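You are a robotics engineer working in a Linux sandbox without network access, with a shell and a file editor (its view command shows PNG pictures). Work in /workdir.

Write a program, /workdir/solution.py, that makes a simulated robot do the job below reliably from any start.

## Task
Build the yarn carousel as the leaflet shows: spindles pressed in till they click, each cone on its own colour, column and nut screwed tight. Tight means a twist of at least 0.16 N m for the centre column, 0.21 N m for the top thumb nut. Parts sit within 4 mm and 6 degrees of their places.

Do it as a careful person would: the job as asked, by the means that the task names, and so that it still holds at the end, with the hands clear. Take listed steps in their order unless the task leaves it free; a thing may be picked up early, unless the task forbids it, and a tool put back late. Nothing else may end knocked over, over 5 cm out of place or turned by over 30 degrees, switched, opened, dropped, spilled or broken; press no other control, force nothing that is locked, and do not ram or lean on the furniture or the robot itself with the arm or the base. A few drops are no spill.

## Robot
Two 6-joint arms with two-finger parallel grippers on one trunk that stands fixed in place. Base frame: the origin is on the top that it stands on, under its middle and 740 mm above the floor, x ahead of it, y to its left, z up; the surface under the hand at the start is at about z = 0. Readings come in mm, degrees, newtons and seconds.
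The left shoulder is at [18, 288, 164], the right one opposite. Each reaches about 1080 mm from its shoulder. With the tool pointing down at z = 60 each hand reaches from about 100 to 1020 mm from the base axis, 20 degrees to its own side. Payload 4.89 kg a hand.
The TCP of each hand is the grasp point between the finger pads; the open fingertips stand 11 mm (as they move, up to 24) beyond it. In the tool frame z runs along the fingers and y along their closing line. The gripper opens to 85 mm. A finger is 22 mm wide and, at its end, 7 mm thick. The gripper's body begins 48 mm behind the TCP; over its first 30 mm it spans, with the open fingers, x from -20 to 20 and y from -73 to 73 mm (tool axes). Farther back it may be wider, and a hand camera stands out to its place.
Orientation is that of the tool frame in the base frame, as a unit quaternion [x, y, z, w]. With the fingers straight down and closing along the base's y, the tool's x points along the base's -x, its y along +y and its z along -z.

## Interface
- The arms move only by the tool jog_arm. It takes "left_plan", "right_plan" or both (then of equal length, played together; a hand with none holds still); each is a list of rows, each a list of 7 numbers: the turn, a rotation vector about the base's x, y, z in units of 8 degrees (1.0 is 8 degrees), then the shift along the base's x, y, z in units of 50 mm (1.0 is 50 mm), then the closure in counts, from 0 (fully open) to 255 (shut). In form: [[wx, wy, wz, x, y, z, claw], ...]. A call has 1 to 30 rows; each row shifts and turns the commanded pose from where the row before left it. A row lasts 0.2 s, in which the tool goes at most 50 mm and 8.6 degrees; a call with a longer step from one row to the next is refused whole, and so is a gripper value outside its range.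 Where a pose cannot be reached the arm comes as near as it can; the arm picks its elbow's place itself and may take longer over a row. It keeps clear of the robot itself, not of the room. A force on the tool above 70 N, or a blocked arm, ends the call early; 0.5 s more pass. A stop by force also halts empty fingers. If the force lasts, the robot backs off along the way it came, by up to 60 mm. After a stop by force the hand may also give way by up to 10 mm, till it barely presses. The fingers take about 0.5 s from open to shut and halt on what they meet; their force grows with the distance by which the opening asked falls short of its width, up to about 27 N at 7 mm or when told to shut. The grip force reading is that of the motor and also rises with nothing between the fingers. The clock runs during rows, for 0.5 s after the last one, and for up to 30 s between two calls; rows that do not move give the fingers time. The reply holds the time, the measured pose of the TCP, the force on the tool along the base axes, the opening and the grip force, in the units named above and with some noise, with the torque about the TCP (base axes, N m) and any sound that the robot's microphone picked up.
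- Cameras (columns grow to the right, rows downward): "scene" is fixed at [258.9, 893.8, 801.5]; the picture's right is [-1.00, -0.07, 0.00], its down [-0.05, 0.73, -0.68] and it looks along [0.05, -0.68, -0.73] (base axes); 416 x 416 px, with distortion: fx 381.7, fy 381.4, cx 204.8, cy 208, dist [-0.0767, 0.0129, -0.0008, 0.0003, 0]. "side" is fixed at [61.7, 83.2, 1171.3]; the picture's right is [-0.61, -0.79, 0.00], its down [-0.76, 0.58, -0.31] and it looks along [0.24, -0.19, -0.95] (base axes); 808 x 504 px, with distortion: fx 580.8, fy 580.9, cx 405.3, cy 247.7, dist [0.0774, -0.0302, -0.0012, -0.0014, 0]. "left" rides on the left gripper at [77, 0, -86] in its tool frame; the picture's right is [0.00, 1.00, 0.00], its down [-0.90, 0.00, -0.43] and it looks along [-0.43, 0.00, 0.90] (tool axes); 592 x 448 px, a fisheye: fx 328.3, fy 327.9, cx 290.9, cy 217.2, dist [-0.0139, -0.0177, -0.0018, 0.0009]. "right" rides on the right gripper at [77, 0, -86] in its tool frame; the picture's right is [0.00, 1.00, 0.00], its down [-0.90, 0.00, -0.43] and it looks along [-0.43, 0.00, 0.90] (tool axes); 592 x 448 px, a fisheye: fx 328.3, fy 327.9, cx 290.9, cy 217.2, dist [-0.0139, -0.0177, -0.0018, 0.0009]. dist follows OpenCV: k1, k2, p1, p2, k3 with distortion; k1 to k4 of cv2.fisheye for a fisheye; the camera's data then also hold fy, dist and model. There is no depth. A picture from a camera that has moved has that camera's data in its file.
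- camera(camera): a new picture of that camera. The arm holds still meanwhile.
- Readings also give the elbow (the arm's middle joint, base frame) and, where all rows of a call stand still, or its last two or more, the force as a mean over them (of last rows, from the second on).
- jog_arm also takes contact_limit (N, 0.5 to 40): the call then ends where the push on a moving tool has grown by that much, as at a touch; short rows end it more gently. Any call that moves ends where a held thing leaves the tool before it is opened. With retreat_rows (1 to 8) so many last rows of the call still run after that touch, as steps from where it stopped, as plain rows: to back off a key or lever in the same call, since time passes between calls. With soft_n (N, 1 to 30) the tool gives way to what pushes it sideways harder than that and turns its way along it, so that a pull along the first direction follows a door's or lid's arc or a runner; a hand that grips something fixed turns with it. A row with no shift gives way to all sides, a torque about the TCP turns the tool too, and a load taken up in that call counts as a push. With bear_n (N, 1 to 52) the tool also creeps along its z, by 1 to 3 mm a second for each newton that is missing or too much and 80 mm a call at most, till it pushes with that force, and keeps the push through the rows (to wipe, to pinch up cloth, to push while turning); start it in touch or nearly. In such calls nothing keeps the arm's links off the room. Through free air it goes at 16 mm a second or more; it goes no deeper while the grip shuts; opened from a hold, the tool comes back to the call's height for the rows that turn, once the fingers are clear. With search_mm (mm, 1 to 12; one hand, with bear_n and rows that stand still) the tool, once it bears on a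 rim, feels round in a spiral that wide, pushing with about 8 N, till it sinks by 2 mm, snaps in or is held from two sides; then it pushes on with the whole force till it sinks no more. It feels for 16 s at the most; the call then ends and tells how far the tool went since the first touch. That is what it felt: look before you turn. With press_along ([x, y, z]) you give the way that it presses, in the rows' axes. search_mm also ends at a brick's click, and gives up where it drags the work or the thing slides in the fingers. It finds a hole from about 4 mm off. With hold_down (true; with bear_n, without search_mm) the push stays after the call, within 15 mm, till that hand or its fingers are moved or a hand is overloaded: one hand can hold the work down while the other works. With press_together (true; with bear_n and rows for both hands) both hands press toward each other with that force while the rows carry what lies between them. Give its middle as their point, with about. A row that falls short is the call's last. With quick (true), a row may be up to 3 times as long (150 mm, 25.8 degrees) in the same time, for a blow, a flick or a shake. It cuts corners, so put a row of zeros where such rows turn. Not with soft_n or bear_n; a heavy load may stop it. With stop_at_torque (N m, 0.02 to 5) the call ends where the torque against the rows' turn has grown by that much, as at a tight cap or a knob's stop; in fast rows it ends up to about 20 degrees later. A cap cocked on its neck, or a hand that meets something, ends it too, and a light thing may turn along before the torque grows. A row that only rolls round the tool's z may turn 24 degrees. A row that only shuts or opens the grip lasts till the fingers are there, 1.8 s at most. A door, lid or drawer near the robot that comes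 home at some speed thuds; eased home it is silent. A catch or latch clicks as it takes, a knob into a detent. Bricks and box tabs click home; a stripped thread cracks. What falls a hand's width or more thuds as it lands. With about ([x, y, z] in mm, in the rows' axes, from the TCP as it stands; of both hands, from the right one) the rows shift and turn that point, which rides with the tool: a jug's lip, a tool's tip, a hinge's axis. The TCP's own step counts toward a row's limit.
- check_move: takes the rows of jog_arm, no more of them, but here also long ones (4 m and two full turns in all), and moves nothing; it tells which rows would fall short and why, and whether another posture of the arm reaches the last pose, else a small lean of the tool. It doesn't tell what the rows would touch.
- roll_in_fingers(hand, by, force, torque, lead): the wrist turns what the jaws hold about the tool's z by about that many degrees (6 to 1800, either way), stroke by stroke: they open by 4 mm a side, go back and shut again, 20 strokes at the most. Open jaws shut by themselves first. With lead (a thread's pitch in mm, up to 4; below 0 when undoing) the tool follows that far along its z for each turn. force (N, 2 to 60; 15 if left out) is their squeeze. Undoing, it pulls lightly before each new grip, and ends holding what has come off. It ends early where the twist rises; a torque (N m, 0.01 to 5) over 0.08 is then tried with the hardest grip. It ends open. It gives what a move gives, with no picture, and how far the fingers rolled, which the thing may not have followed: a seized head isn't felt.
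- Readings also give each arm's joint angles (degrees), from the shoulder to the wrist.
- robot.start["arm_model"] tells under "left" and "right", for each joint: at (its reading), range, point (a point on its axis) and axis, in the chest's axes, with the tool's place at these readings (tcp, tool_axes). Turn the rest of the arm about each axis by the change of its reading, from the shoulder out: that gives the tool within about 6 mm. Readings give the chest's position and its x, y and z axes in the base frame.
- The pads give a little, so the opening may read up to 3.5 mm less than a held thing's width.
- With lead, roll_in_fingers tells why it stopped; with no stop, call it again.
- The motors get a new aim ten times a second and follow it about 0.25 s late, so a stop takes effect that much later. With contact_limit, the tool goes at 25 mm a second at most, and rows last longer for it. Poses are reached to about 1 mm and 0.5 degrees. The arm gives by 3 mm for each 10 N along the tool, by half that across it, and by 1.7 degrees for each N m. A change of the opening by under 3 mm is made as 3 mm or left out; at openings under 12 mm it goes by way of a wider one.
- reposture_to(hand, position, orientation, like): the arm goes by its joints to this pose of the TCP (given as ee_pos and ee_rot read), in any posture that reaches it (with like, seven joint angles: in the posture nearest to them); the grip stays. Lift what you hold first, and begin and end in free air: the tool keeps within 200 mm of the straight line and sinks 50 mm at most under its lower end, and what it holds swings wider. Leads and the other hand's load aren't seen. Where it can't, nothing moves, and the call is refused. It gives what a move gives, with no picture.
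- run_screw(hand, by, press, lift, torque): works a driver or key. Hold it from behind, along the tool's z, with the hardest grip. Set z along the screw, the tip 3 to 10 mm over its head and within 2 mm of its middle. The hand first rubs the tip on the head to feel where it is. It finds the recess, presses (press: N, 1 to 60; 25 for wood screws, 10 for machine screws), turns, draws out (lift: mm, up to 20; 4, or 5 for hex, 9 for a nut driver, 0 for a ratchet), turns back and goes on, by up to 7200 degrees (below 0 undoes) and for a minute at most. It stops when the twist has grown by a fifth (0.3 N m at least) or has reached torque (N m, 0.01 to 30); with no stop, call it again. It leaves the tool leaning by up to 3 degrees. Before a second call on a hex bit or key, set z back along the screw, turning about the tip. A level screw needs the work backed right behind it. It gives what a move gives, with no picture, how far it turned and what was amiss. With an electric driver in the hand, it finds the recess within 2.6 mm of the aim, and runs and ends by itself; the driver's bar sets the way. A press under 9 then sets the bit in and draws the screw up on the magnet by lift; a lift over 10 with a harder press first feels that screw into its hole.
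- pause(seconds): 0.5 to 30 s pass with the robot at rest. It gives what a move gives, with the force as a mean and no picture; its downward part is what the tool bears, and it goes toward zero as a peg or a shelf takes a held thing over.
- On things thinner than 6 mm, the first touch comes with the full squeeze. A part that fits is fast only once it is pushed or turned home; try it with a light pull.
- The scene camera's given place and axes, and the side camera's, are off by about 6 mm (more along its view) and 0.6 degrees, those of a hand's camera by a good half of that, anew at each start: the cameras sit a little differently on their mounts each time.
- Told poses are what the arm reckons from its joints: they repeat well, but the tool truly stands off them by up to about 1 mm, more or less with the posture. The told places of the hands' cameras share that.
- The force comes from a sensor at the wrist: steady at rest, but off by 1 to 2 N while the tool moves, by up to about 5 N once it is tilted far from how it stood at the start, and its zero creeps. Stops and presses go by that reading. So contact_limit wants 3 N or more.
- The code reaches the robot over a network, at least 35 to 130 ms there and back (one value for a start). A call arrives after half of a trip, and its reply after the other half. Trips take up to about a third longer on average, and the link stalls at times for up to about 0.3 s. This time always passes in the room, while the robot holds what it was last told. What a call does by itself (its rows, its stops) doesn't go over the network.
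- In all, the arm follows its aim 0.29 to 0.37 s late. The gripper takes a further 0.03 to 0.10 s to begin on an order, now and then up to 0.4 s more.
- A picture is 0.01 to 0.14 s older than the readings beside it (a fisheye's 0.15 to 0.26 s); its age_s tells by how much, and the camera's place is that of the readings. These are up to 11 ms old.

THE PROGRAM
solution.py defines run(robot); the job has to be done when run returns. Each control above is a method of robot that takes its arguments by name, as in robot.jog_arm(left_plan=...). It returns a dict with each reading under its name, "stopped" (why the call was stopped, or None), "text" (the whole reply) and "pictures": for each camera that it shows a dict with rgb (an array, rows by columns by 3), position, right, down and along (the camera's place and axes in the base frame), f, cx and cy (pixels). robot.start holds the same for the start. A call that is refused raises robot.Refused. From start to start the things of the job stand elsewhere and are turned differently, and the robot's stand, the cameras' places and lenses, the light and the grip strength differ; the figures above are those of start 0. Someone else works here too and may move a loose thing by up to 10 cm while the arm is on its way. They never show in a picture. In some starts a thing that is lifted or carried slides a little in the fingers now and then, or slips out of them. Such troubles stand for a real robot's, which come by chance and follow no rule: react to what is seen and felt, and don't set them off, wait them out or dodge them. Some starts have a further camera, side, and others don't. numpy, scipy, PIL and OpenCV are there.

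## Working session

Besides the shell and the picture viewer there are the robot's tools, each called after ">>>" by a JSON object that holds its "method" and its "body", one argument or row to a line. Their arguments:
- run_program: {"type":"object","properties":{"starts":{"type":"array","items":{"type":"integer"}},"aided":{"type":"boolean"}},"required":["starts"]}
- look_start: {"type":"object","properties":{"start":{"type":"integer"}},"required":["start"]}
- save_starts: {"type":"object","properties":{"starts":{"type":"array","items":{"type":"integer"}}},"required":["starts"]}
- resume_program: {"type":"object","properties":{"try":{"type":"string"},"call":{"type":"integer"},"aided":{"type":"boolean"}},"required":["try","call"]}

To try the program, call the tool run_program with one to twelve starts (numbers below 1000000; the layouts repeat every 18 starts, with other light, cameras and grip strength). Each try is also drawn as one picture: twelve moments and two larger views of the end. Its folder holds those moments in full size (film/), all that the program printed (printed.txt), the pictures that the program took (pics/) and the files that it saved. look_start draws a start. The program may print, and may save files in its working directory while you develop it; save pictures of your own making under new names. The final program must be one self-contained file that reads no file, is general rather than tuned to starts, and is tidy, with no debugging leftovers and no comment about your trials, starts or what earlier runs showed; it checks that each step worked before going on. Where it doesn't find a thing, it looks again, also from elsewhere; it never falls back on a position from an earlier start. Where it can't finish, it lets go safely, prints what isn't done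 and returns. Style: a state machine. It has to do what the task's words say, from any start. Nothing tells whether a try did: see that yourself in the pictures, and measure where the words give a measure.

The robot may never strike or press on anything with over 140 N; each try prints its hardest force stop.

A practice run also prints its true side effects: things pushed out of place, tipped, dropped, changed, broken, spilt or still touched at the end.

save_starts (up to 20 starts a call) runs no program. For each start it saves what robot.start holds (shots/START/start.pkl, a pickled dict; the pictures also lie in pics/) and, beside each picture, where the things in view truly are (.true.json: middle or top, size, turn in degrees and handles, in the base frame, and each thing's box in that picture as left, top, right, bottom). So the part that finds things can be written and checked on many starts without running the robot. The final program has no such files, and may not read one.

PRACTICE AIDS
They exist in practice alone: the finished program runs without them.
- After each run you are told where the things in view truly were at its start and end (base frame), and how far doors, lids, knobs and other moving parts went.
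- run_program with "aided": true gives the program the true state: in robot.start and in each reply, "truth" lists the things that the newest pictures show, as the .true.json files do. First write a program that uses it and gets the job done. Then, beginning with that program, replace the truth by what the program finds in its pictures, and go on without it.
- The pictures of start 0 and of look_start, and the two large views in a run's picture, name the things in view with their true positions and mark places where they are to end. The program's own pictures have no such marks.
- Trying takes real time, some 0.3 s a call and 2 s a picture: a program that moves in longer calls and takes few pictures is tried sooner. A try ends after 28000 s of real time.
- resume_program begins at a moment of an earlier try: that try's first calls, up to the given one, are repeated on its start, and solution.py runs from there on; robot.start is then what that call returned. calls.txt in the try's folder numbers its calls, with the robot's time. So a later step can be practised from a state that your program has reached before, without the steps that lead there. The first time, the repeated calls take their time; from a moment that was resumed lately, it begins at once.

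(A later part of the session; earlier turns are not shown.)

```bash
cd /workdir && sed -n 380,743p src/p5.py
```

```text
                    self.look_at_foot()
                arm.asked_opening = opening
                tight = shifted(self.grip, 6.0 * unit(arm.base * [1, 1, 0] - self.grip[:3]))
                legs = arm.route_to(look_pose(part, self.grip), self.load_balls(arm), self.obstacles(arm), (self.grip, tight))
                if legs is None:
                    refusals.append((arm, self.grip[4]))
                elif arm.follow(legs, rest=3):
                    return self.aim if part.solid.upright else self.take
                else:
                    raise Setback('the arm was stopped on its way')
        part.solid, self.leads = None, [part.solid.middle * [1, 1, 0]]
        raise Setback('no grip can be reached')

    def look_at_foot(self):
        """The turntable will hide the foot from the hand that carries it, so that hand looks first."""
        arm = self.arm
        for height in (130.0, 130.0, 190.0):
            last = self.table.foot.origin
            if (self.go(arm, pose_at(last + height * UP, arm.heading_to(last)))
                    and self.table.recheck_carousel(arm.look(), 130.0) and apart(last, self.table.foot.origin) < 10.0):
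                return
        raise Setback('the foot is not seen')

    def aim(self):
        """Looks at the part from just above; it may have been moved meanwhile."""
        part, last = self.part, self.part.solid.origin
        picture = self.arm.look()
        if not any(self.table.recheck(part, picture, span) for span in ((12.0,) if part.shape is SPINDLE else (12.0, 120.0))):
            part.solid = None
            raise Setback('it is not where it was')
        if apart(last, part.solid.origin) > 8.0:
            return self.approach
        self.grip = grip_pose(part, *self.grip[3:])
        return self.take

    def take(self):
        arm, part = self.arm, self.part
        self.move(look_pose(part, self.grip))
        self.move(self.grip, step=5.0, rest=3, contact_limit=8.0)
        for _ in range(3 if part.solid.upright else 0):
            if not self.table.recheck(part, arm.look(), 8.0):
                raise Setback('it is not between the fingers')
            miss = grip_pose(part, *self.grip[3:])[:3] - arm.place
            if np.linalg.norm(miss) < 1.6:
                break
            self.move(shifted(arm.pose, miss), step=3.0, rest=3, contact_limit=8.0)
        self.held, part.solid, part.fastened = self.pinch(arm, part.solid), None, False
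        if self.on_its_peg() and handling(part.kind, self.held) is MOUNT:
            return self.finishing()
        self.move(shifted(arm.pose, 30.0 * UP), step=5.0, contact_limit=12.0)
        return self.carry

    def pinch(self, arm, solid):
        """Shuts a hand on the part; gives the part in its tool frame."""
        kind, held = self.part.kind, pinched(solid, arm.place, arm.axes)
        arm.set_opening(kind.width - 1.5 if kind.shape is PAD else 0.0, rest=6)
        if not kind.fits(arm.opening):
            raise Setback(f'the fingers shut at {arm.opening:.0f} mm')
        arm.sounds = ''
        return held

    def upper_grip(self, pose):
        """The other hand's grip on the held part, clear of the fingers that hold it at this pose; and the way to it."""
        part = replace(self.part, solid=in_room(self.held, pose[:3], axes_of(pose)))
        grip = grip_pose(part, pose[3] + 180.0, 0.0)
        grip[2] += max(hold_height(self.held) + FINGER_HALF_WIDTH + 7.0 - part.kind.pinch, 0.0)
        return grip, shifted(look_pose(part, grip), 8.0 * UP)

    def offer(self):
        """Holds a long part that lay on its side upright between the arms."""
        giver, taker = self.arm, self.other(self.arm)
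        self.take_over(giver)
        places = np.vstack([grid_points((280, 520), (-160, 160), 40.0, height) for height in (130.0, 180.0, 230.0, 290.0)])
        poses = np.array([putting_pose(self.held, place, giver.heading_to(place), righting_pitch(self.held)) for place in places])
        obstacles = self.obstacles(giver)
        gaps = giver.gaps(poses, self.load_balls(giver), obstacles)
        costs = (places[:, 2] + 0.5 * np.abs(np.hypot(*(places - giver.base)[:, :2].T) - 600.0)
                 + 2.0 * np.maximum(160.0 - np.hypot(*(places - self.table.foot.origin)[:, :2].T), 0.0))
        tries = 0
        for i in [i for i in np.argsort(costs) if gaps[i] > 25.0]:
            obstacles.other_arm = giver.balls(poses[i], self.load_balls(giver))
            grip, over = self.upper_grip(poses[i])
            if taker.gaps(over[None], hand_balls(approach_opening(self.part)), obstacles)[0] > 14.0 and tries < 6:
                tries += 1
                if not taker.short_rows(np.vstack([taker.swing(taker.pose, over), grip])) and self.go(giver, poses[i]):
                    return self.receive
        return self.set_down

    def receive(self):
        """The other hand takes the offered part from above, and the first one lets go."""
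        giver, taker, part = self.arm, self.other(self.arm), self.part
        self.check_hold()
        self.recheck_held(giver.look())
        grip, over = self.upper_grip(giver.pose)
        taker.asked_opening = approach_opening(part)
        if not self.go(taker, over):
            raise Setback('the other hand does not get to it')
        try:
            self.check_hold()
            solid, pictures = self.held_solid(), [taker.look()]
            if not taker.line(grip, step=5.0, rest=3, contact_limit=6.0):
                raise Setback('the other hand was stopped')
            seen = solid.copy()
            if fit_edges(seen, pictures + [taker.look()], np.diag([2.0, 2.0, 2.0, 0.01, 0.01, 0.0]), 6.0) > 0.5:
                solid = seen
            self.arm, self.held = taker, self.pinch(taker, solid)
        except Setback:
            taker.set_opening(approach_opening(part))
            taker.line(over, step=15.0)
            raise
        giver.set_opening(approach_opening(part), rest=4)
        giver.line(backed_off(giver.pose, 45.0), step=15.0)
        self.move(shifted(taker.pose, 50.0 * UP), step=15.0)
        return self.carry

    # ----- putting it in its place -----

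    def free_spots(self, radius):
        """Bare places on the mat, where a part can be set down and taken again from straight above."""
        arm = self.arm
        places = grid_points((100, 520), (-680, 680), 20.0)
        rim = places[:, None] + (radius + 15.0) * toward(np.arange(8) * 45.0)
        bare = np.any([picture.is_of(('mat',), rim) for picture in self.table.pictures], 0).all(1)
        column = np.c_[places, np.full(len(places), radius)][:, None]
        room = np.minimum(gap_to_posts(column, self.table.posts()), self.table.easel.gap(column) - 30.0)
        room = np.minimum(room, np.hypot(*(places - self.table.foot.origin)[:, :2].T) - 110.0 - radius)
        reach = np.hypot(*(places - arm.base)[:, :2].T)
        costs = np.hypot(*(places - arm.place)[:, :2].T) + 6.0 * np.maximum(55.0 - room, 0.0)
        return places[[i for i in np.argsort(costs) if bare[i] and room[i] > 12.0 and 290.0 < reach[i] < 700.0]]

    def bring(self, place, hover, pitch):
        """Carries the held part over a place, turned so that it can come down on it; tells whether it did."""
        arm, part = self.arm, self.part
        self.take_over(arm)
        balls, obstacles = hand_balls(part.kind.width + 14.0), self.obstacles(arm)
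        spokes = bearing(self.table.turntable.solid.axes[:, 0] if part.shape is GUIDE else toward(0.0))
        yaws = np.arange(0.0, 360.0, 10.0) + spokes - wrap(bearing(self.held_solid().axes[:, 0]) - arm.pose[3])
        lows = np.array([putting_pose(self.held, place, yaw, pitch) for yaw in yaws])
        highs = lows + [0, 0, hover - place[2], 0, 0]
        gaps = np.minimum(arm.gaps(lows, balls, obstacles), arm.gaps(highs, balls, obstacles))
        rolls, roll_now = arm.posture(lows)[1], arm.posture(arm.pose[None])[1][0]
        lying = abs(wrap(pitch - righting_pitch(self.held))) > 45.0
        costs = (3.0 * np.maximum(15.0 - gaps, 0.0) + 0.03 * np.abs(rolls - roll_now)
                 + (0.3 if part.kind.twist else 0.04) * np.abs(np.abs(rolls) - 90.0 * lying)
                 + 20.0 * lying * (np.abs(np.abs(rolls) - 90.0) > 45.0)
                 + 50.0 * (part.shape is GUIDE) * (np.arange(len(yaws)) % 12 > 0)
                 + 15.0 * (self.setbacks > 0) * (np.abs(wrap(yaws - self.yaw)) < 35.0))
        for i in [i for i in np.argsort(costs) if gaps[i] >= 0.0][:8]:
            legs = arm.route_to(highs[i], self.load_balls(arm), obstacles, (lows[i],))
            if legs is not None:
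                self.yaw = yaws[i]
                if not arm.follow(legs, step=32.0, rest=3):
                    raise Setback('the carry was cut short')
                return True
        return False

    def carry(self):
        self.check_hold()
        kind, plan = self.part.kind, handling(self.part.kind, self.held)
        hover = max(kind.entry, self.table.foot.top * (kind.seat < 24)) + HOVER
        if plan is HAND_OVER:
            return self.offer
        if plan is MOUNT and self.bring(self.table.seat_of(self.part), hover, righting_pitch(self.held)):
            return self.align
        if resting_pitch(self.held)[0] is None:
            raise Setback('there is no way to its place')
        return self.set_down

    def set_down(self):
        """Puts the held part on a bare place of the mat, to take it anew."""
        arm, part = self.arm, self.part
        pitch, stands = resting_pitch(self.held)
        for spot in self.free_spots(part.shape.radius if stands else 0.6 * max(part.shape.height, 50.0))[:60:4]:
            if self.bring(spot, 22.0, pitch or 0.0):
                self.recheck_held(arm.look())
                pitch, stands = resting_pitch(self.held)
                self.move(putting_pose(self.held, spot + 8.0 * UP, self.yaw, pitch or 0.0), step=5.0, contact_limit=6.0)
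                arm.lower(18.0, 1.2, 4.0)
                part.solid = self.held_solid()
                if stands:
                    part.solid = Solid(part.shape, spot, spun(bearing(part.solid.axes[:, 0])))
                self.let_go()
                if not stands:
                    part.solid, self.leads = None, [spot]
                return self.choose
        raise Setback('there is no bare place to set it down')

    def align(self):
        """Looks at the held part and at its place in one picture."""
        arm, table = self.arm, self.table
        self.check_hold()
        picture, last = arm.look(), table.seat_of(self.part)
        self.recheck_held(picture)
        if self.part is not table.turntable:
            if not any(table.recheck_carousel(picture, span, [self.held_solid()]) for span in (10.0, 120.0)):
                raise Setback('the carousel is not seen')
        tipped = abs(righting_pitch(self.held) - arm.pose[4]) > 10.0 or handling(self.part.kind, self.held) is not MOUNT
        if tipped or apart(last, table.seat_of(self.part)) > 12.0:
            return self.carry
        return self.probe if self.part.shape is SPINDLE else self.insert

    def try_entry(self, offset, height, depth):
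        """Lowers the part gently from above its peg or socket; tells whether it went in by that depth."""
        kind = self.part.kind
        place = (self.table.seat_of(self.part) + offset) * [1, 1, 0] + (kind.entry + height) * UP
        self.arm.settle(putting_pose(self.held, place, self.yaw, righting_pitch(self.held)), self.held.origin)
        self.check_hold()
        self.arm.lower(self.underside() - kind.entry + depth + 2.0, 1.2, 5.0)
        self.check_hold()
        return self.underside() < kind.entry - depth

    def insert(self):
        """Lowers the part onto its peg, and feels for the hole where it meets the rim."""
        arm, kind = self.arm, self.part.kind
        depth = 3.0 if kind.twist else 5.0
        if not self.try_entry(0.0, 6.0, depth):
            arm.line(arm.pose, rest=10, bear_n=6.0, search_mm=4.0 + min(self.setbacks, 3), press_along=[0, 0, -1])
            self.check_hold()
            if self.underside() > kind.entry - depth + 0.7:
                raise Setback('it did not go on')
        return self.finishing()

    def probe(self):
        """Feels for a spindle's socket by straight touches, which neither tip it nor turn the turntable."""
        for index, offset in enumerate(PROBES):
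            if self.try_entry(offset, 2.0 if index else 6.0, 5.0):
                return self.press
            self.move(shifted(self.arm.pose, 3.0 * UP))
        raise Setback('it did not find its socket')

    def slide_home(self):
        arm, kind = self.arm, self.part.kind
        arm.lower(self.underside() - kind.seat - 5.0, 4.0, 9.0)
        for push in (5.0, 10.0):
            if self.holding() and self.underside() > kind.seat + 2.5:
                arm.lower(self.underside() - kind.seat + 3.0, 1.2, push)
        if self.holding() and self.underside() > kind.seat + 4.0:
            raise Setback('it stuck on the way down')
        return self.release

    def press(self):
        """Presses a spindle into its socket till it clicks."""
        arm, part = self.arm, self.part
        arm.lower(self.underside() - part.kind.seat + (9.0 if abs(arm.pose[4]) < 20.0 else 1.0), 1.0, 20.0)
        arm.adopt_pose()
        if arm.clicked:
            return self.release
        part.solid = Solid(SPINDLE, self.table.seat_of(part))
        self.let_go()
        return self.press_on_top

    def press_on_top(self):
        """A spindle that slid in the fingers before it clicked is pressed by their shut tips."""
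        arm, part = self.arm, self.part
        yaw = arm.heading_to(part.solid.origin)
        if not (self.go(arm, pose_at(part.solid.origin + (SPINDLE.height + 50.0) * UP, yaw))
                and self.table.recheck(part, arm.look(), 6.0)):
            part.solid, self.leads = None, [self.table.seat_of(part) * [1, 1, 0]]
            raise Setback('it does not stand in its socket')
        arm.set_opening(0.0, rest=5)
        arm.settle(pose_at(part.solid.origin + (SPINDLE.height + fingertip(0.0) + 6.0) * UP, yaw), fingertip(0.0) * UP)
        arm.lower(22.0, 1.0, 33.0)
        arm.line(shifted(arm.pose, 30.0 * UP), step=10.0)
        arm.set_opening(approach_opening(part))
        if not arm.clicked:
            raise Setback('it did not click')
        part.solid, part.home, part.fastened = Solid(SPINDLE, self.table.seat_of(part)), True, True
        return self.verify

    def screw(self):
        """Rolls the part down its thread, till it bears the twist without turning."""
        arm, kind = self.arm, self.part.kind
        arm.lower(self.underside() - kind.seat, 1.0, 4.0)
        for _ in range(7):
            arm.reply = self.robot.roll_in_fingers(hand=arm.side, by=1440, force=20, torque=kind.twist, lead=1.25)
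            arm.adopt_pose()
            if 'torque asked' in str(arm.reply['stopped']) and arm.reply['fingers rolled'] < 10:
                return self.release
        arm.set_opening(0.0, rest=6)
        raise Setback('it does not come tight')

    def let_go(self):
        """Opens the fingers and takes the hand up and clear."""
        arm, self.held = self.arm, None
        arm.set_opening(max(arm.opening, min(self.part.kind.width + 14.0, FULL_OPENING)), rest=4)
        arm.adopt_pose()
        arm.line(shifted(arm.pose, max(self.part.solid.top + 45.0 - arm.place[2], 10.0) * UP), step=20.0, rest=3)

    def release(self):
        part = self.part
        part.solid = Solid(part.shape, self.table.seat_of(part), spun(bearing(self.held_solid().axes[:, 0])))
        part.home = part.fastened = True
        self.let_go()
        return self.verify

    def verify(self):
        """Checks in a picture that the part sits at its place; in doubt, from other sides too."""
        part, table = self.part, self.table
        place = part.solid.origin * [1, 1, 0]
        if table.is_seated(part, self.arm.look()) or sum(table.is_seated(part, view) for view in self.views_of(place)) > 1:
            return self.choose
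        part.solid, part.home, self.leads = None, False, [place]
        raise Setback('it is not seen at its place')

    # ----- when a step fails, and the end -----

    def lift_clear(self):
        """Takes a held part off its peg or out of its socket; tells whether it came free."""
        rise = self.part.kind.entry + 8.0 - self.underside()
        near = apart(self.held_solid().origin, self.table.seat_of(self.part)) < 30.0
        return not near or rise < 0.0 or self.arm.line(shifted(self.arm.pose, rise * UP), step=5.0, contact_limit=10.0)

    def put_down_here(self):
        """Lowers what is between the fingers onto what is below it, and lets go."""
        arm = self.arm
        arm.lower(arm.place[2] - 20.0, 3.0, 4.0)
        self.part.solid = self.held_solid()
        self.let_go()

    def recover(self):
        """Gets the hand clear, and picks the job up again from what it holds."""
        arm, part = self.arm, self.part
        arm.adopt_pose()
        if part is None:
            return self.rise
        if self.holding() and self.lift_clear() and self.holding():
            return self.set_down if self.setbacks % 4 == 0 and resting_pitch(self.held)[0] is not None else self.carry
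        if self.holding() and part.kind.twist and self.on_its_peg():
            return self.screw
        lost = self.held is not None
        if lost and self.gripping():
            self.put_down_here()
        else:
            arm.set_opening(min(max(arm.opening + 8.0 * self.gripping(), part.kind.width + 10.0), FULL_OPENING))
            arm.line(backed_off(arm.pose, 50.0), step=15.0)
        if lost or part.solid is not None and not part.solid.plumb:
            self.leads = [(arm.place if part.solid is None else part.solid.middle) * [1, 1, 0]]
            self.held = part.solid = None
        return self.choose

    def give_up(self):
        """Lets go of what the hand holds: on a bare place, or else where it is."""
        with suppress(*self.failures):
            if self.holding() and self.lift_clear():
                self.set_down()
        with suppress(*self.failures):
            if self.held is not None and self.gripping():
                self.put_down_here()
        return self.withdraw

    def withdraw(self):
        for arm in (self.arm, self.other(self.arm)):
            with suppress(*self.failures):
                self.park(arm)
        return self.report

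    def report(self):
        missing = [part.name for part in self.table.parts if not part.home]
        print('Not done: ' + ', '.join(missing) if missing else 'The carousel is built.')
        return None


def run(robot):
    Job(robot).run()
```

```bash
cd /workdir && cat src/p2.py
```

```text
# ---------------------------------------------------------------------------------------------
# The parts as solids of revolution, and their outlines
# ---------------------------------------------------------------------------------------------

COLOURS = ('red', 'orange', 'yellow', 'green', 'blue', 'purple')
SOCKET_CIRCLE = 62.0
SOCKETS = SOCKET_CIRCLE * toward(60.0 * np.arange(6))


@dataclass(frozen=True)
class Shape:
    """A part's form about its own axis.

    drums: (z0, r0, z1, r1) that make its outline, the main one first
    marks: circles (x, y, z, r) that show from above
    extra: drums that take room but have no plain outline
    band: how far inside and outside of the outline its colour is sampled
    smooth: whether the drums merge, so that only their common outline shows
    rests: the slopes of its axis at which it can come to rest after a fall
    leans: further slopes, for when it comes to lean on something
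    """
    drums: tuple
    marks: tuple = ()
    extra: tuple = ()
    band: float = 4.0
    smooth: bool = False
    rests: tuple = (90, 0)
    leans: tuple = (68,)

    @property
    def height(self):
        return max(drum[2] for drum in self.drums + self.extra)

    @property
    def waist(self):
        """The height of the main drum's middle."""
        return (self.drums[0][0] + self.drums[0][2]) / 2

    @property
    def radius(self):
        return max(drum[1] for drum in self.drums + self.extra)


FOOT = Shape(((0, 79.9, 9, 79.9),), extra=((9, 78, 12, 78), (12, 10, 54, 10), (54, 4, 68, 4)), band=8.0)
RACK = Shape(((0, 20, 260, 20),), band=7.0)
RING = Shape(((1, 27, 7, 27),), ((0, 0, 7.5, 10.3),))
TURNTABLE = Shape(((0, 87.7, 15.5, 87.7), (16, 20.7, 33, 20.7)),
                  ((0, 0, 33.5, 10.3),) + tuple((x, y, 16.3, 24.0) for x, y, _ in SOCKETS), band=8.0,
                  rests=(90,), leans=(78,))
SPINDLE = Shape(((12.5, 6, 82.7, 6), (82.7, 6, 87, 3.8), (1, 4, 12.5, 4)), extra=((0, 3, 1, 4),),
                band=2.5, smooth=True, leans=(20, 42, 66))
CONE = Shape(((5.5, 19.5, 57.5, 14.5), (58.5, 9.25, 64, 9.25)), ((0, 0, 64, 6.5),), ((0, 12, 5.5, 12),),
             rests=(90, -5.5), leans=(-30, 25, 65))
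COLUMN = Shape(((0.7, 13.6, 84.4, 13.6), (85, 4, 127, 4)), leans=(-20, 20, 45))
GUIDE = Shape(((1, 20, 15, 20),), ((0, 0, 15.5, 4.7),), ((5, 55, 11, 55),), rests=(90, 81))
PAD = Shape(((1, 24, 15, 24),), ((0, 0, 15.5, 4.5),))
NUT = Shape(((0, 15.9, 18.2, 15.9), (18.2, 15.9, 25, 9.3)), smooth=True, rests=(90, 0, -41, -90))


@dataclass
class Solid:
    """A shape somewhere: the middle of its underside, and its axes as columns, the last one upward."""
    shape: Shape
    origin: np.ndarray
    axes: np.ndarray = field(default_factory=lambda: np.eye(3))

    @property
    def axis(self):
        return self.axes[:, 2]

    def point(self, local):
        return self.origin + np.asarray(local, float) @ self.axes.T

    @property
    def middle(self):
        return self.origin + self.shape.waist * self.axis

    @property
    def upright(self):
        return self.axis[2] > 0.87

    @property
    def plumb(self):
        return self.axis[2] > 0.993

    @property
    def lowest(self):
        sine = np.hypot(*self.axis[:2])
        return min(self.origin[2] + z * self.axis[2] - radius * sine
                   for z0, r0, z1, r1 in self.shape.drums + self.shape.extra for z, radius in ((z0, r0), (z1, r1)))

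    @property
    def top(self):
        return max(post[3] for post in self.posts())

    def copy(self):
        return Solid(self.shape, self.origin, self.axes)

    def flipped(self):
        """The same solid, end for end about the middle of its main drum."""
        return Solid(self.shape, 2 * self.middle - self.origin, self.axes * [1, -1, -1])

    def posts(self):
        """Upright posts (x, y, radius, top) that enclose it."""
        posts, sine = [], np.hypot(*self.axis[:2])
        for z0, r0, z1, r1 in self.shape.drums + self.shape.extra:
            cuts = np.linspace(z0, z1, int((z1 - z0) * sine / 12) + 2)
            for a, b in zip(cuts, cuts[1:]):
                ends, radius = self.point([[0, 0, a], [0, 0, b]]), np.interp(a, [z0, z1], [r0, r1])
                posts.append((*ends.mean(0)[:2], np.hypot(radius, (b - a) * sine / 2), ends[:, 2].max() + radius * sine))
        return posts

    def balls(self):
        """Small balls (x, y, z, radius) just under its skin."""
        points = []
        for z0, r0, z1, r1 in self.shape.drums + self.shape.extra:
            for z in np.linspace(z0 + 3, z1 - 3, int((z1 - z0) / 22) + 2):
                radius = np.interp(z, [z0, z1], [r0, r1]) - 3
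                points += list(z * UP + radius * toward(np.linspace(0, 360, int(radius / 3) + 2, endpoint=False)))
        return np.c_[self.point(points), np.full(len(points), 4.0)]

    def hides(self, points, eye, skip=None, margin=-0.4):
        """Which of the points lie behind this solid, seen from the eye."""
        start, sight = (points - self.origin) @ self.axes, (eye - points) @ self.axes
        hidden = np.zeros(points.shape[:-1], bool)
        climb = np.where(np.abs(sight[..., 2]) < 1e-6, 1e-6, sight[..., 2])
        nearest = -(start[..., :2] * sight[..., :2]).sum(-1) / ((sight[..., :2] ** 2).sum(-1) + 1e-9)
        for index, (z0, r0, z1, r1) in enumerate(self.shape.drums):
            if index != skip:
                a, b = (z0 + 0.2 - start[..., 2]) / climb, (z1 - 0.2 - start[..., 2]) / climb
                enter, leave = np.maximum(np.minimum(a, b), 0.0), np.minimum(np.maximum(a, b), 1.0)
                at = start + np.clip(nearest, enter, np.maximum(enter, leave))[..., None] * sight
                radius = r0 + (r1 - r0) * (at[..., 2] - z0) / (z1 - z0)
                hidden |= (leave > enter) & (np.hypot(at[..., 0], at[..., 1]) < radius + margin)
        return hidden

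    def edges(self, eye):
        """Points on the outline and on the marks that the eye sees, with the directions across them."""
        found = []
        for index, drum in enumerate(self.shape.drums):
            points, across, seen = (v[0] for v in drum_outline(drum, self.origin[None], self.axis[None], eye, 2.5))
            probes = points + 0.6 * across + 20.0 * unit(points - eye) if self.shape.smooth else points
            seen = seen & ~self.hides(probes, eye, index)
            found.append((points[seen], across[seen]))
        if (eye - self.origin) @ self.axis > self.shape.height:
            for x, y, z, radius in self.shape.marks:
                angles = np.linspace(0, 360, int(14 + radius), endpoint=False)
                points = self.point([x, y, z] + radius * toward(angles))
                across = unit(np.cross(toward(angles + 90.0) @ self.axes.T, eye - points))
                seen = ~self.hides(points, eye)
                found.append((points[seen], across[seen]))
        return [np.vstack(column) for column in zip(*found)]


def drum_outline(drum, origins, axes, eye, spacing):
    """For many poses of one drum: points that may be on its outline, the way outward, and which are on it."""
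    z0, r0, z1, r1 = drum
    origins, axes = origins[:, None], axes[:, None]
    height = ((eye - origins) * axes).sum(-1, keepdims=True)
    beside = eye - origins - height * axes + 1e-6
    e1 = unit(beside)
    e2 = np.cross(axes, e1)
    grazing = (r0 + (r1 - r0) * (height - z0) / (z1 - z0)) / np.linalg.norm(beside, axis=-1, keepdims=True)
    count = int(np.clip(2 * np.pi * max(r0, r1) / spacing, 12, 90))
    angles = (np.arange(count)[:, None] + 0.5) * 2 * np.pi / count
    radial, tangent = np.cos(angles) * e1 + np.sin(angles) * e2, np.cos(angles) * e2 - np.sin(angles) * e1
    facing = np.cos(angles) > grazing
    points = [origins + z0 * axes + r0 * radial, origins + z1 * axes + r1 * radial]
    tangents = [tangent, tangent]
    on = [facing == (height > z0), facing != (height > z1)]
    steps = int(np.clip((z1 - z0) / (1.6 * spacing), 1, 20))
    along = (np.arange(steps)[:, None] + 0.5) / steps
    cosine = np.clip(grazing, -1, 1)
    for side in (-1, 1):
        outward = cosine * e1 + side * np.sqrt(1 - cosine ** 2) * e2
        low, high = origins + z0 * axes + r0 * outward, origins + z1 * axes + r1 * outward
        points.append(low + along * (high - low))
        tangents.append(np.repeat(high - low, steps, 1))
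        on.append(np.repeat(np.abs(grazing) < 1, steps, 1))
    points = np.concatenate(points, 1)
    across = unit(np.cross(np.concatenate(tangents, 1), eye - points))
    across *= np.sign((across * (points - origins - (z0 + z1) / 2 * axes)).sum(-1, keepdims=True))
    return points, across, np.concatenate(on, 1)[..., 0]


# ---------------------------------------------------------------------------------------------
# Pictures
# ---------------------------------------------------------------------------------------------

# Looks of surfaces against the mat: log(red / green), log(blue / green) and log(brightness).
SURFACES = {
    'mat': [(0, 0, 0.1), (0, 0.01, -0.25), (-0.01, 0.03, -0.6)],
    'white': [(0.07, 0.1, 0.45), (0.07, 0.11, 0.05)],
    'dark': [(0.05, 0.17, -0.6), (0.05, 0.15, -1.2)],
    'wood': [(0.27, -0.22, 0.0), (0.3, -0.2, -0.5), (0.3, -0.1, -1.0), (0.2, -0.12, -0.5), (0.42, -0.22, -0.9)],
    'pink': [(0.47, 0.23, -0.15), (0.33, 0.2, -0.55)],
    'red': [(1.5, -0.1, -1.1), (1.0, 0.05, -0.5), (0.75, 0.05, -0.2), (0.85, -0.1, -1.3)],
    'orange': [(0.66, -1.1, -0.7), (0.56, -0.55, -0.15), (0.58, -0.65, -0.9)],
    'yellow': [(0.24, -1.3, -0.6), (0.2, -0.75, 0.0), (0.2, -0.7, -0.7)],
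    'green': [(-0.7, -0.65, -1.1), (-0.42, -0.37, -0.4), (-0.4, -0.35, -1.2)],
    'blue': [(-0.7, 0.7, -0.9), (-0.35, 0.6, -0.3), (-0.35, 0.45, -1.2)],
    'purple': [(0.55, 0.92, -0.85), (0.4, 0.7, -0.25), (0.33, 0.6, -1.2)],
}
SURFACE_NAMES = list(SURFACES)
UNSEEN = len(SURFACES)
LOOK_WEIGHTS = np.float32([1.0, 0.7, 0.3])


def is_among(labels, surfaces):
    return np.array([name in surfaces for name in SURFACE_NAMES] + [False])[labels]


class Picture:
    """A picture of a hand's fisheye camera, placed with the correction known for its mount."""

    def __init__(self, data, mount, tcp, tool_axes, opening, tint=None):
        self.rgb = np.asarray(data['rgb'], np.float32)
        self.focus, self.centre = np.array([data['f'], data['fy']]), np.array([data['cx'], data['cy']])
        self.distortion = np.asarray(data['dist'], float)
        self.told_eye = np.asarray(data['position'], float)
        self.told_axes = Rotation.from_matrix(np.array([data['right'], data['down'], data['along']]).T).as_matrix()
        self.remount(mount)
        self.tcp, self.tool_axes = tcp, tool_axes
        self.clear = self.clear_of_hand(opening)
        luma = self.rgb @ np.float32([0.3, 0.55, 0.15])
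        planes = np.dstack([luma, 1.3 * (self.rgb[..., 0] - luma), 1.1 * (self.rgb[..., 2] - luma)])
        self.smooth = cv2.GaussianBlur(planes, (0, 0), 0.7) * np.float32(120.0 / np.percentile(luma, 70))
        self.sort_surfaces(tint)

    def clear_of_hand(self, opening):
        """The pixels that show the room, and neither the hand nor the frame's rim."""
        clear = np.zeros(self.rgb.shape[:2], np.uint8)
        cv2.circle(clear, tuple(int(c) for c in self.centre), 315, 1, -1)
        clear[:5] = clear[-6:] = clear[:, :5] = clear[:, -6:] = 0
        balls = hand_balls(opening)
        balls = balls[(np.abs(balls[:, 0]) < 30) & (balls[:, 2] > -100)]
        centres = self.tcp + balls[:, :3] @ self.tool_axes.T
        radii = self.focus[0] * (balls[:, 3] + 1.0) / np.linalg.norm(centres - self.eye, axis=1)
        for (u, v), radius in zip(self.project(centres), radii):
            cv2.circle(clear, (int(u), int(v)), int(radius + 1), 0, -1)
        return clear.astype(bool)

    def sort_surfaces(self, tint):
        """Measures each pixel's look against the mat's, and names the surface that it is most like."""
        soft = cv2.GaussianBlur(self.rgb, (0, 0), 0.9) + 4.0
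        looks = np.log(np.dstack([soft[..., 0] / soft[..., 1], soft[..., 2] / soft[..., 1], soft.mean(-1)]))
        if tint is None:
            ground = grid_points((100, 500), (-400, 550), 12.0)
            tint = np.median(self.read(looks, ground[self.shows(ground)]), 0)[:2]
        sample = looks[::4, ::4][self.clear[::4, ::4]]
        mat = np.r_[tint, np.percentile(sample[:, 2], 65)]
        for _ in range(2):
            alike = np.linalg.norm(sample[:, :2] - mat[:2], axis=1) < 0.05
            if alike.mean() > 0.03:
                mat = np.median(sample[alike], 0)
        self.tint, self.looks = mat[:2], (looks - mat).astype(np.float32)
        known = np.float32([look for name in SURFACE_NAMES for look in SURFACES[name]]) * LOOK_WEIGHTS
        names = np.uint8([i for i, name in enumerate(SURFACE_NAMES) for _ in SURFACES[name]])
        self.surfaces = names[((self.looks * LOOK_WEIGHTS) @ known.T - (known ** 2).sum(1) / 2).argmax(-1)]
        self.surfaces[~self.clear] = UNSEEN

    def read(self, image, points):
        pixels = np.rint(self.project(points)).astype(int)
        return image[np.clip(pixels[..., 1], 0, image.shape[0] - 1), np.clip(pixels[..., 0], 0, image.shape[1] - 1)]

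    def is_of(self, surfaces, points):
        return is_among(self.read(self.surfaces, points), surfaces)

    def remount(self, mount):
        self.eye = self.told_eye + self.told_axes @ mount[:3]
        self.axes = self.told_axes @ Rotation.from_rotvec(mount[3:]).as_matrix()

    def project(self, points):
        local = (points - self.eye) @ self.axes
        off = np.hypot(local[..., 0], local[..., 1]) + 1e-9
        angle = np.arctan2(off, local[..., 2])
        square, k = np.minimum(angle, 1.3) ** 2, self.distortion
        bent = angle * (1 + square * (k[0] + square * (k[1] + square * (k[2] + square * k[3]))))
        return local[..., :2] * (bent / off)[..., None] * self.focus + self.centre

    def shows(self, points, blockers=()):
        """Which of the points are in the frame, and hidden neither by the fingers nor by the blockers."""
        seen = self.read(self.clear, points)
        for solid in blockers:
            seen &= ~solid.hides(points, self.eye, margin=1.5)
        return seen

    def edge_offsets(self, pixels, normals, reach):
        """From each pixel along its normal: the way to the most likely edge, and that edge's strength."""
        offsets = np.arange(-reach - 1.0, reach + 1.01, 0.5)
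        sideways = normals[:, ::-1] * [1, -1]
        profile = 0.0
        for side in (-1.0, 0.0, 1.0):
            at = ((pixels + side * sideways)[:, None] + offsets[:, None] * normals[:, None]).astype(np.float32)
            profile = profile + cv2.remap(self.smooth, at[..., 0], at[..., 1], cv2.INTER_CUBIC) / 3
        slope, offsets = np.linalg.norm(profile[:, 2:] - profile[:, :-2], axis=-1), offsets[1:-1]
        before, here, after = slope[:, :-2], slope[:, 1:-1], slope[:, 2:]
        merit = np.sqrt(here) * ((here >= before) & (here > after)) * np.exp(-0.5 * (offsets[1:-1] / reach) ** 2)
        best = (np.arange(len(pixels)), merit.argmax(1))
        bend = np.minimum(before[best] - 2 * here[best] + after[best], -1e-6)
        return (offsets[1:-1][best[1]] + 0.25 * np.clip((before[best] - after[best]) / bend, -1, 1),
                here[best] * (merit[best] > 0))


SLIDING = np.diag([30.0, 30.0, 0.0, 0.0, 0.0, 0.5])
TUMBLING = np.diag([30.0, 30.0, 3.0, 0.2, 0.2, 0.5])
MOUNT_SPREAD = np.array([3.0, 3.0, 3.0, 0.007, 0.007, 0.007])


def fit_edges(solid, pictures, freedom=SLIDING, reach=4.0, blockers=(), mount=None):
    """Moves the solid till its edges lie on those in the pictures; gives the share of them that match.

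    The columns of freedom are the shifts and turns it may make, each as long as is likely.
    Misses count in pixels, or from close by in steps of half a millimetre.
    A mount that is given is corrected in place, along with the solid.
    """
    basis = np.zeros((12, freedom.shape[1] + 6))
    basis[:6, :-6] = freedom
    moved = np.zeros(basis.shape[1])
    if mount is not None:
        basis[6:, -6:] = np.diag(MOUNT_SPREAD)
        moved[-6:] = mount / MOUNT_SPREAD
    for reach in np.maximum(reach * 0.72 ** np.arange(8), 1.5):
        slopes, misses, strengths = [], [], []
        for picture in pictures:
            points, across = solid.edges(picture.eye)
            seen = picture.shows(points, blockers)
            if not seen.any():
                continue
            points, across = points[seen], across[seen]
            pixels = picture.project(points)
            normals = unit(picture.project(points + 0.1 * across) - pixels)
            grain = max(1.0, 0.55 * picture.focus[0] / np.linalg.norm(solid.middle - picture.eye))
            gain = np.stack([((picture.project(points + 0.1 * e) - pixels) * normals).sum(1) / (0.1 * grain)
                             for e in np.eye(3)], 1)
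            slopes.append(np.c_[gain, np.cross(points - solid.origin, gain), -gain @ picture.axes,
                                -np.cross(points - picture.eye, gain) @ picture.axes] @ basis)
            miss, strength = picture.edge_offsets(pixels, normals, reach * grain)
            misses.append(miss / grain)
            strengths.append(strength)
        if sum(map(len, misses)) < 12:
            return 0.0
        slopes, misses, strengths = np.vstack(slopes), np.concatenate(misses), np.concatenate(strengths)
        trust, step = np.clip((strengths - 2.0) / 8.0, 0.0, 1.0), np.zeros(len(moved))
        for scale in (1.0, 0.5, 0.3):
            weights = trust / (1 + ((misses - slopes @ step) / (scale * reach)) ** 2) ** 2
            step = np.linalg.solve(slopes.T @ (weights[:, None] * slopes) + np.eye(len(moved)),
                                   slopes.T @ (weights * misses) - moved)
        moved += step
        change = basis @ step
        solid.origin = solid.origin + change[:3]
        solid.axes = Rotation.from_rotvec(change[3:6]).as_matrix() @ solid.axes
        if mount is not None:
            mount += change[6:]
            for picture in pictures:
                picture.remount(mount)
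    return float(((np.abs(misses) < 1.0) & (strengths > 4.0)).mean())
```

```bash
cd /workdir && cat src/p3.py src/tail_dev.py src/s_drop.py mk.sh st.py ed.py t15.py
```

```text
# ---------------------------------------------------------------------------------------------
# Finding things in pictures
# ---------------------------------------------------------------------------------------------

def spun(angle):
    return Rotation.from_euler('z', angle, degrees=True).as_matrix()


def axes_along(axis):
    """Axes of a solid whose own axis is the given one."""
    hinge = unit(np.cross(UP, axis) + [1e-7, 0.0, 0.0])
    return Rotation.from_rotvec(np.arccos(np.clip(axis[2], -1, 1)) * hinge).as_matrix()


def outline_scores(shape, surfaces, middles, axes, pictures, ground=('mat',), blockers=()):
    """For each pose, from 0 to 1: how well a thing of these surfaces fills the shape's outline and ends there."""
    drum = shape.drums[0]
    origins = middles - shape.waist * axes
    scores, refuted = np.zeros((2, len(pictures) + 1, len(origins)))
    views = np.zeros(len(origins))
    for row, picture in enumerate(pictures):
        labels = picture.read(picture.surfaces, middles[:, None] + 0.7 * drum[1] * toward(np.arange(4) * 90.0))
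        views += (labels != UNSEEN).sum(1) >= 2
        refuted[row] = is_among(labels, ('mat',)).sum(1) >= 3
        likely = np.flatnonzero(is_among(labels, surfaces).sum(1) >= 2)
        for chunk in np.array_split(likely, len(likely) // 2000 + 1) if len(likely) else ():
            points, across, on = drum_outline(drum, origins[chunk], axes[chunk], picture.eye, 2 * shape.band)
            inner, outer = points - shape.band * across, points + shape.band * across
            seen = on & picture.shows(inner, blockers) & picture.shows(outer)
            count = np.maximum(seen.sum(1), 0.6 * on.sum(1))
            step = np.linalg.norm((picture.read(picture.looks, inner) - picture.read(picture.looks, outer))
                                  * [1.0, 0.7, 0.5], axis=-1)
            filled = (seen * picture.is_of(surfaces, inner) * np.clip(step / 0.1 - 0.7, 0, 1)).sum(1) / count
            grounded = (seen * picture.is_of(ground, outer)).sum(1) / count if ground else 1.0
            scores[row, chunk] = filled * np.minimum(grounded / 0.5, 1.0)
    best = np.sort(scores, 0)[::-1]
    merit = best[0] if len(pictures) == 1 else 0.6 * best[0] + 0.4 * np.where(views > 1, best[1], 0.6 * best[0])
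    return merit * (1 - refuted.sum(0) / np.maximum(views, 1))


def likely_places(surfaces, pictures, places, radius):
    """Those of the places about which the pictures show these surfaces."""
    views = hits = 0
    for picture in pictures:
        labels = picture.read(picture.surfaces, places + [0.65 * radius, 0.0, 0.0])
        views += labels != UNSEEN
        hits += is_among(labels, surfaces)
    return places[(hits > 0) & (hits >= 0.4 * views)]


def seek(shape, surfaces, pictures, places, axes=UP[None], least=0.45, **options):
    """The best poses, as (score, solid), for a shape whose main drum has its middle at one of the places."""
    if len(places) * len(axes) > 3000:
        places = likely_places(surfaces, pictures, places, shape.drums[0][1])
    middles, axes = np.repeat(places, len(axes), 0), np.tile(axes, (len(places), 1))
    scores = outline_scores(shape, surfaces, middles, axes, pictures, **options)
    return [(scores[i], Solid(shape, middles[i] - shape.waist * axes[i], axes_along(axes[i])))
            for i in peaks(scores, middles, least, max(shape.drums[0][1], 15.0))]


def waist_grid(shape, centre, span):
    """Places for the middle of the main drum, about a given one and level with it."""
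    return grid_points((centre[0] - span, centre[0] + span), (centre[1] - span, centre[1] + span),
                       0.8 * shape.band, centre[2])


def peaks(scores, places, least, spacing):
    """Indices of the best scores that lie apart from each other, the best first."""
    scores, found = scores.copy(), []
    while len(scores) and scores.max() >= least and len(found) < 12:
        found.append(int(scores.argmax()))
        scores[np.linalg.norm(places - places[found[-1]], axis=1) < spacing] = 0.0
    return found


def turntable_spin(origin, pictures, last=None):
    """The bearing of the red disc; where the pictures leave a choice, the one nearest to the last."""
    angles = np.arange(0.0, 360.0, 1.5)
    votes = np.zeros(len(angles)) if last is None else -np.abs(wrap(angles - last)) / 20.0
    for picture in pictures:
        for index, colour in enumerate(COLOURS):
            points = (origin + 16 * UP + SOCKET_CIRCLE * toward(angles + 60.0 * index)[:, None]
                      + 22.0 * toward(np.arange(0.0, 360.0, 15.0)))
            votes += picture.is_of((colour,), points).sum(1)
    return angles[ndimage.uniform_filter1d(votes, 5, mode='wrap').argmax()]


def spoke_spin(origin, pictures):
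    """The bearing of one of the yarn guide's three spokes."""
    angles = np.arange(0.0, 120.0, 1.0)
    points = origin + 8 * UP + np.arange(27.0, 47.0)[:, None, None, None] * toward(angles + [[0.0], [120.0], [240.0]])
    votes = sum(picture.is_of(('yellow', 'orange', 'wood'), points).sum((0, 1)) for picture in pictures)
    return angles[ndimage.uniform_filter1d(votes.astype(float), 5, mode='wrap').argmax()]


def find_spin(solid, pictures, last=None):
    """Turns a solid that is not the same all round to where the pictures show its marks."""
    if solid.shape is TURNTABLE:
        solid.axes = spun(turntable_spin(solid.origin, pictures, last))
    elif solid.shape is GUIDE and solid.axis[2] > 0.998:
        solid.axes = spun(spoke_spin(solid.origin, pictures))


def seek_fallen(shape, surfaces, pictures, grounds, slopes, **options):
    """The best poses, as (score, solid), for a shape that rests with its middle over one of the ground points."""
    z0, r0, z1, _ = shape.drums[0]
    step = np.degrees(1.6 * shape.band / max((z1 - z0) / 2, r0))
    found = []
    for slope in np.radians(slopes):
        count = int(360 * np.cos(slope) / step) + 1
        axes = np.cos(slope) * toward(np.arange(count) * 360.0 / count) + np.sin(slope) * UP
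        resting = Solid(shape, np.zeros(3), axes_along(axes[0]))
        places = likely_places(surfaces, pictures, grounds + (resting.middle[2] - resting.lowest) * UP, r0)
        found += seek(shape, surfaces, pictures, places, axes, 0.3, **options)[:3]
    return found


def find_easel(pictures):
    """The leaflet, by its lower edge and its sides against the mat; None where it is not seen."""
    def score(candidates, band):
        slope = np.radians(LEAFLET_SLOPE)
        rise = (np.cos(slope) * toward(candidates[:, 2]) + np.sin(slope) * UP)[:, None]
        across, front = toward(candidates[:, 2] + 90.0)[:, None], (candidates * [1, 1, 0])[:, None]
        along, up = np.linspace(-0.92, 0.92, 14)[:, None], np.linspace(0.06, 0.6, 7)[:, None] * LEAFLET_LENGTH
        edges = [(front + along * LEAFLET_HALF_WIDTH * across, rise)]
        edges += [(front + side * LEAFLET_HALF_WIDTH * across + up * rise, -side * across) for side in (-1, 1)]
        total = 0.0
        for picture, (edge, inward) in itertools.product(pictures, edges):
            against_mat = inward is rise or ((picture.eye - edge) * inward).sum(-1) > 0
            total += (picture.is_of(('white',), edge + band * inward) & against_mat
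                      & picture.is_of(('mat',), edge - band * inward)).sum(1) / 28
        return total

    def around(centre, spans, steps):
        return centre + np.array(list(itertools.product(*[np.arange(-a, a + 0.1, b) for a, b in zip(spans, steps)])))

    best = np.array([520.0, 0.0, 0.0])
    for spans, steps, band in (((140, 330, 30), (20, 30, 6), 20.0), ((24, 32, 6), (6, 8, 2), 8.0),
                               ((6, 8, 2), (2, 2, 0.5), 3.0)):
        candidates = around(best, spans, steps)
        scores = score(candidates, band)
        best = candidates[scores >= 0.97 * scores.max()].mean(0)
    return Easel(best * [1, 1, 0], best[2]) if scores.max() > 0.6 else None


import pickle as _pk, time as _time, traceback as _tb
np.set_printoptions(precision=1,suppress=True,linewidth=200)
CAP=[1000]; _LOG=[]; _J=[None]; _TR=[None]; _OUT=open('trace.txt','w')
def _p(*a): print(*a,file=_OUT,flush=True)
_print=print
def print(*a,**k):
    if 'file' in k: _print(*a,**k)
    else: _print(*a); _print('!!',*a,file=_OUT,flush=True)
_look=Arm.look
def _l(self):
    r=self.robot.camera(camera=self.side); d=r['pictures'][self.side]; j=_J[0]
    p=dict(d); p['rgb']=cv2.imencode('.png',d['rgb'])[1]
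    import copy
    _LOG.append(dict(tag=j.state,part=j.part.name if j.part else None,side=self.side,pic=p,truth=r.get('truth'),place=self.place,axes=self.axes,opening=self.opening,mount=self.mount.copy(),tint=self.tint,
        held=None if j.held is None else (j.held.origin.copy(),j.held.axes.copy()),foot=None if j.table.foot is None else j.table.foot.origin.copy(),
        parts={q.name:(q.home,None if q.solid is None else (q.solid.origin.copy(),q.solid.axes.copy())) for q in j.table.parts}))
    if len(_LOG)%20==0: _pk.dump(_LOG,open('log.pkl','wb'))
    _TR[0]=r.get('truth'); _p('   pic',len(_LOG)-1)
    return Picture(d,self.mount,self.place,self.axes,self.opening,self.tint)
Arm.look=_l
class _R:
    def __init__(s,r): s.r=r; s.start=r.start; s.Refused=r.Refused; s.n=0; s.checks=0
    def __getattr__(s,k):
        f=getattr(s.r,k)
        def g(**a):
            s.n+=1; o=f(**a)
            if k=='check_move':
                s.checks+=1
                if 'short' in o['text']: _p('      check',[x[:130] for x in o['text'].split('\n') if 'short' in x])
            elif k!='camera':
                h='left' if ('left_plan' in a or a.get('hand')=='left') else 'right'
                ex=[x[:150] for x in o['text'].split('\n') if not x.startswith(('t:','left_','right_','chest','stops so','left joints','right joints'))]
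                opts={q:v for q,v in a.items() if 'plan' not in q and q!='hand'}
                if ex or opts: _p('     ',s.n,h,o['t'],o[h+'_ee_pos'],'F',o[h+'_wrist_force'],'op',o[h+'_opening'],list(opts.values()),' / '.join(ex).replace('the force on the tool changed by as much as was asked; the commanded pose now lies on the row\'s line, as far along as the tool got','CONTACT'))
            return o
        return g
class _Job(Job):
    def enter(s,state):
        if s.robot.n>CAP[0]: raise RuntimeError('dev cap')
        s.state=state.__name__; t=_time.process_time()
        _p(s.robot.n,s.state,s.part.name if s.part else '',s.arm.side,s.arm.pose)
        try: return state()
        finally:
            if s.held is not None and s.state in('take','align','insert','probe','receive','slide_home','press'): _p('      held',s.held.origin,round(np.degrees(np.arctan2(-s.held.axis[0],-s.held.axis[2])),1),'under',round(s.underside(),1),'op',s.arm.opening)
            if s.state=='search': _p('      found',None if s.part.solid is None else (s.part.solid.origin,s.part.solid.axis*100))
            if s.state=='calibrate': _p([(a.mount[:3],np.degrees(a.mount[3:])*10) for a in s.arms])
            if _time.process_time()-t>3: _p('      cpu',round(_time.process_time()-t))
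def run(robot):
    j=_J[0]=_Job(_R(robot))
    try: j.run()
    except Exception: print(_tb.format_exc()[-1500:])
    _pk.dump(_LOG,open('log.pkl','wb'))

PLAN={'thrust ring':.3,'turntable':.25,'spindle on red':1,'spindle on orange':.6,'red cone':1,'centre column':.4,'yarn guide':.3,'felt pad':.3,'thumb nut':.5}
_J0=_Job; _follow=Arm.follow
class _Job(_J0):
    def __init__(s,r):
        super().__init__(r); s.rng=np.random.default_rng(int(abs(np.sum(r.start['pictures']['left']['rgb'].astype(int))))%100000)
        s.todo=[p for p in s.table.parts if p.name in PLAN]; s.drop={n for n,p in PLAN.items() if s.rng.random()<p}; s.armed=False
    def choose(s):
        part=next((p for p in s.todo if not p.home),None)
        if part is not s.part: s.part,s.visits=part,Counter()
        if part is None: return s.withdraw
        return s.approach if part.solid is not None else s.search if s.leads else s.survey
    def bring(s,place,hover,pitch):
        s.armed=s.part.name in s.drop and s.state=='carry'
        return super().bring(place,hover,pitch)
    def give_up(s):
        super().give_up(); print('GAVE UP',s.part.name)
        s.todo=[p for p in s.todo if p is not s.part and (p.socket is None or p.socket!=s.part.socket)]
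        return s.choose if s.part.socket is not None or s.part.shape in(GUIDE,PAD) else s.withdraw
    def press(s):
        if s.part.name!='spindle on orange': return super().press()
        s.arm.lower(s.underside()-s.part.kind.seat+2,1.0,6.0); s.arm.adopt_pose()
        s.part.solid=Solid(SPINDLE,s.table.seat_of(s.part)); s.let_go(); return s.press_on_top
    def report(s): print('left:',[p.name for p in s.todo if not p.home])
def _f(self,legs,**k):
    j=_J[0]
    if j.armed and k.get('step')==32.0:
        j.armed=False; j.drop.discard(j.part.name); n=1 if j.rng.random()<.5 else j.rng.integers(2,13)
        _follow(self,[legs[0]]+([legs[1][:n]] if n>1 else []),step=32.0); _p('      DROP',j.part.name,n,self.place)
        self.asked_opening=min(self.opening+12,85); self.line(shifted(self.pose,j.rng.normal(0,5,3)*[1,1,0]),rest=5); self.asked_opening=0; self.line(self.pose,rest=6)
        return False
    return _follow(self,legs,**k)
Arm.follow=_f
#!/bin/sh
cd /workdir; cat src/p[0-9].py $([ "$1" = final ] || echo src/tail_dev.py) $2 > solution.py; python3 -c "import ast;ast.parse(open('solution.py').read())"; python3 -m pyflakes solution.py 2>/dev/null | head; date
import sys,glob,re
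for d in sorted(glob.glob('/workdir/runs/'+sys.argv[1]+'*')):
    T=open(d+'/trace.txt').read().split('\n'); st='';ev=[];ns=0;nt=0;cnt={}
    for l in T:
        m=re.match(r'(\d+) (\w+) (.*?) ?(left|right) \[(.*)\]',l)
        if m:
            st=m; cnt[m[2]]=cnt.get(m[2],0)+1
            if m[2] in('offer','give_up','set_down','press_on_top','survey','search'): ev.append(f'{m[1]}:{m[2]}({m[3][:14]})')
        if 'first touch' in l: ev.append('s:'+st[3].split()[-1][:4]+re.search(r'touch: (\[.*?\])',l)[1].replace(' ',''))
        if 'left the tool' in l: ev.append('LEFT@%s %s %s'%(l.split()[0],st[2],re.search(r'\[.*?\]',l)[0]))
        if 'thud' in l or 'crack' in l or 'pop' in l: ev.append('HEARD@%s %s'%(l.split()[0],l[l.index('heard'):][:30]))
        if l.startswith('!!'): ev.append('\n   '+l[:90]+'@'+st[1])
        if 'DROP' in l: ev.append('\n  '+' '.join(l.split()))
        if 'found' in l: ev.append(re.sub(r'\s+|array',' ',l))
    print(d.split('/')[-1],'aims',cnt.get('aim'),' '.join(ev))
def sub(p,*pairs):
    p='/workdir/src/'+p; s=open(p).read()
    for a,b in zip(pairs[::2],pairs[1::2]):
        assert s.count(a)==1,(s.count(a),a)
        s=s.replace(a,b)
    open(p,'w').write(s)
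def cut(p,a,b,new):
    p='/workdir/src/'+p; s=open(p).read()
    assert s.count(a)==1,(s.count(a),a)
    i=s.index(a); j=len(s) if b is None else s.index(b,i+1)
    open(p,'w').write(s[:i]+new+s[j:])
from t12 import *
from t9 import NAME,kind
import functools,sys,time
from multiprocessing import Pool
@functools.lru_cache(4)
def LL(d): k=int(d.split('start')[-1]); return logs(d)[k]
def episodes(d):
    L=LL(d); out=[];cur=[]
    for i,e in enumerate(L):
        if e['tag']=='search':
            if cur and (len(cur)>=5 or L[cur[-1]]['part']!=e['part']): out.append(cur);cur=[]
            cur.append(i)
        elif cur: out.append(cur);cur=[]
    return out+([cur] if cur else [])
@functools.lru_cache(4)
def stock(d):
    L=LL(d); pics=[PP(e) for e in L if e['tag']=='first_survey']; T=S.Table([]); T.easel=S.find_easel(pics)
    r=S.seek(S.RACK,('wood',),pics,S.grid_points(*S.TABLE,8.,13.),S.toward(np.arange(0,180,3.)))
    return T.easel,S.Solid(S.RACK,r[0][1].origin-8*S.UP,r[0][1].axes)
def job_at(d,i):
    L=LL(d); J=job_of(L[i],L); J.table.easel,J.table.rack=stock(d); J.part=[p for p in J.table.parts if p.name==L[i]['part']][0]; return J
def centre(es): return np.median([e['place']+e['axes'][:,2]*e['place'][2]/-e['axes'][2,2] for e in es],0)
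def one(a):
    d,ep=a; L=LL(d); J=job_at(d,ep[0]); p=J.part; es=[L[i] for i in ep]; c=centre(es); t0=time.process_time()
    f=J.table.study(p,[PP(e) for e in es],c)
    ts=[t for e in es for t in tr(e,NAME[kind(p.name)]) if S.apart(t['centre'],c)<190 and all(S.apart(t['centre'],q.solid.origin)>6 for q in J.table.parts if q.solid is not None and q.shape is p.shape and q is not p)]
    t=min(ts,key=lambda t:S.apart(t['centre'],c)) if ts else None
    s='None' if f is None else f"{f.point([0,0,p.shape.height/2])} tilt {np.degrees(np.arccos(np.clip(f.axis[2],-1,1))):.0f} b {S.bearing(f.axis):.0f}"
    return f"{d[-11:]} {ep[0]} {p.name[:14]:14} {s} | {None if t is None else (t['centre'],t['tilt'])} {getattr(J.table,'dbg','')} {time.process_time()-t0:.0f}s"
if __name__=='__main__':
    jobs=[]
    for d in sorted(sum([glob.glob('runs/'+a+'*') for a in sys.argv[1:]],[])):
        last=None
        for ep in episodes(d):
            e=LL(d)[ep[0]]; key=(e['part'],*np.round(centre([LL(d)[i] for i in ep])[:2]/25))
            if key!=last and len(ep)>=3: jobs.append((d,ep))
            last=key
    with Pool(os.cpu_count()) as P:
        for r in P.imap(one,jobs): print(r,flush=True)
```

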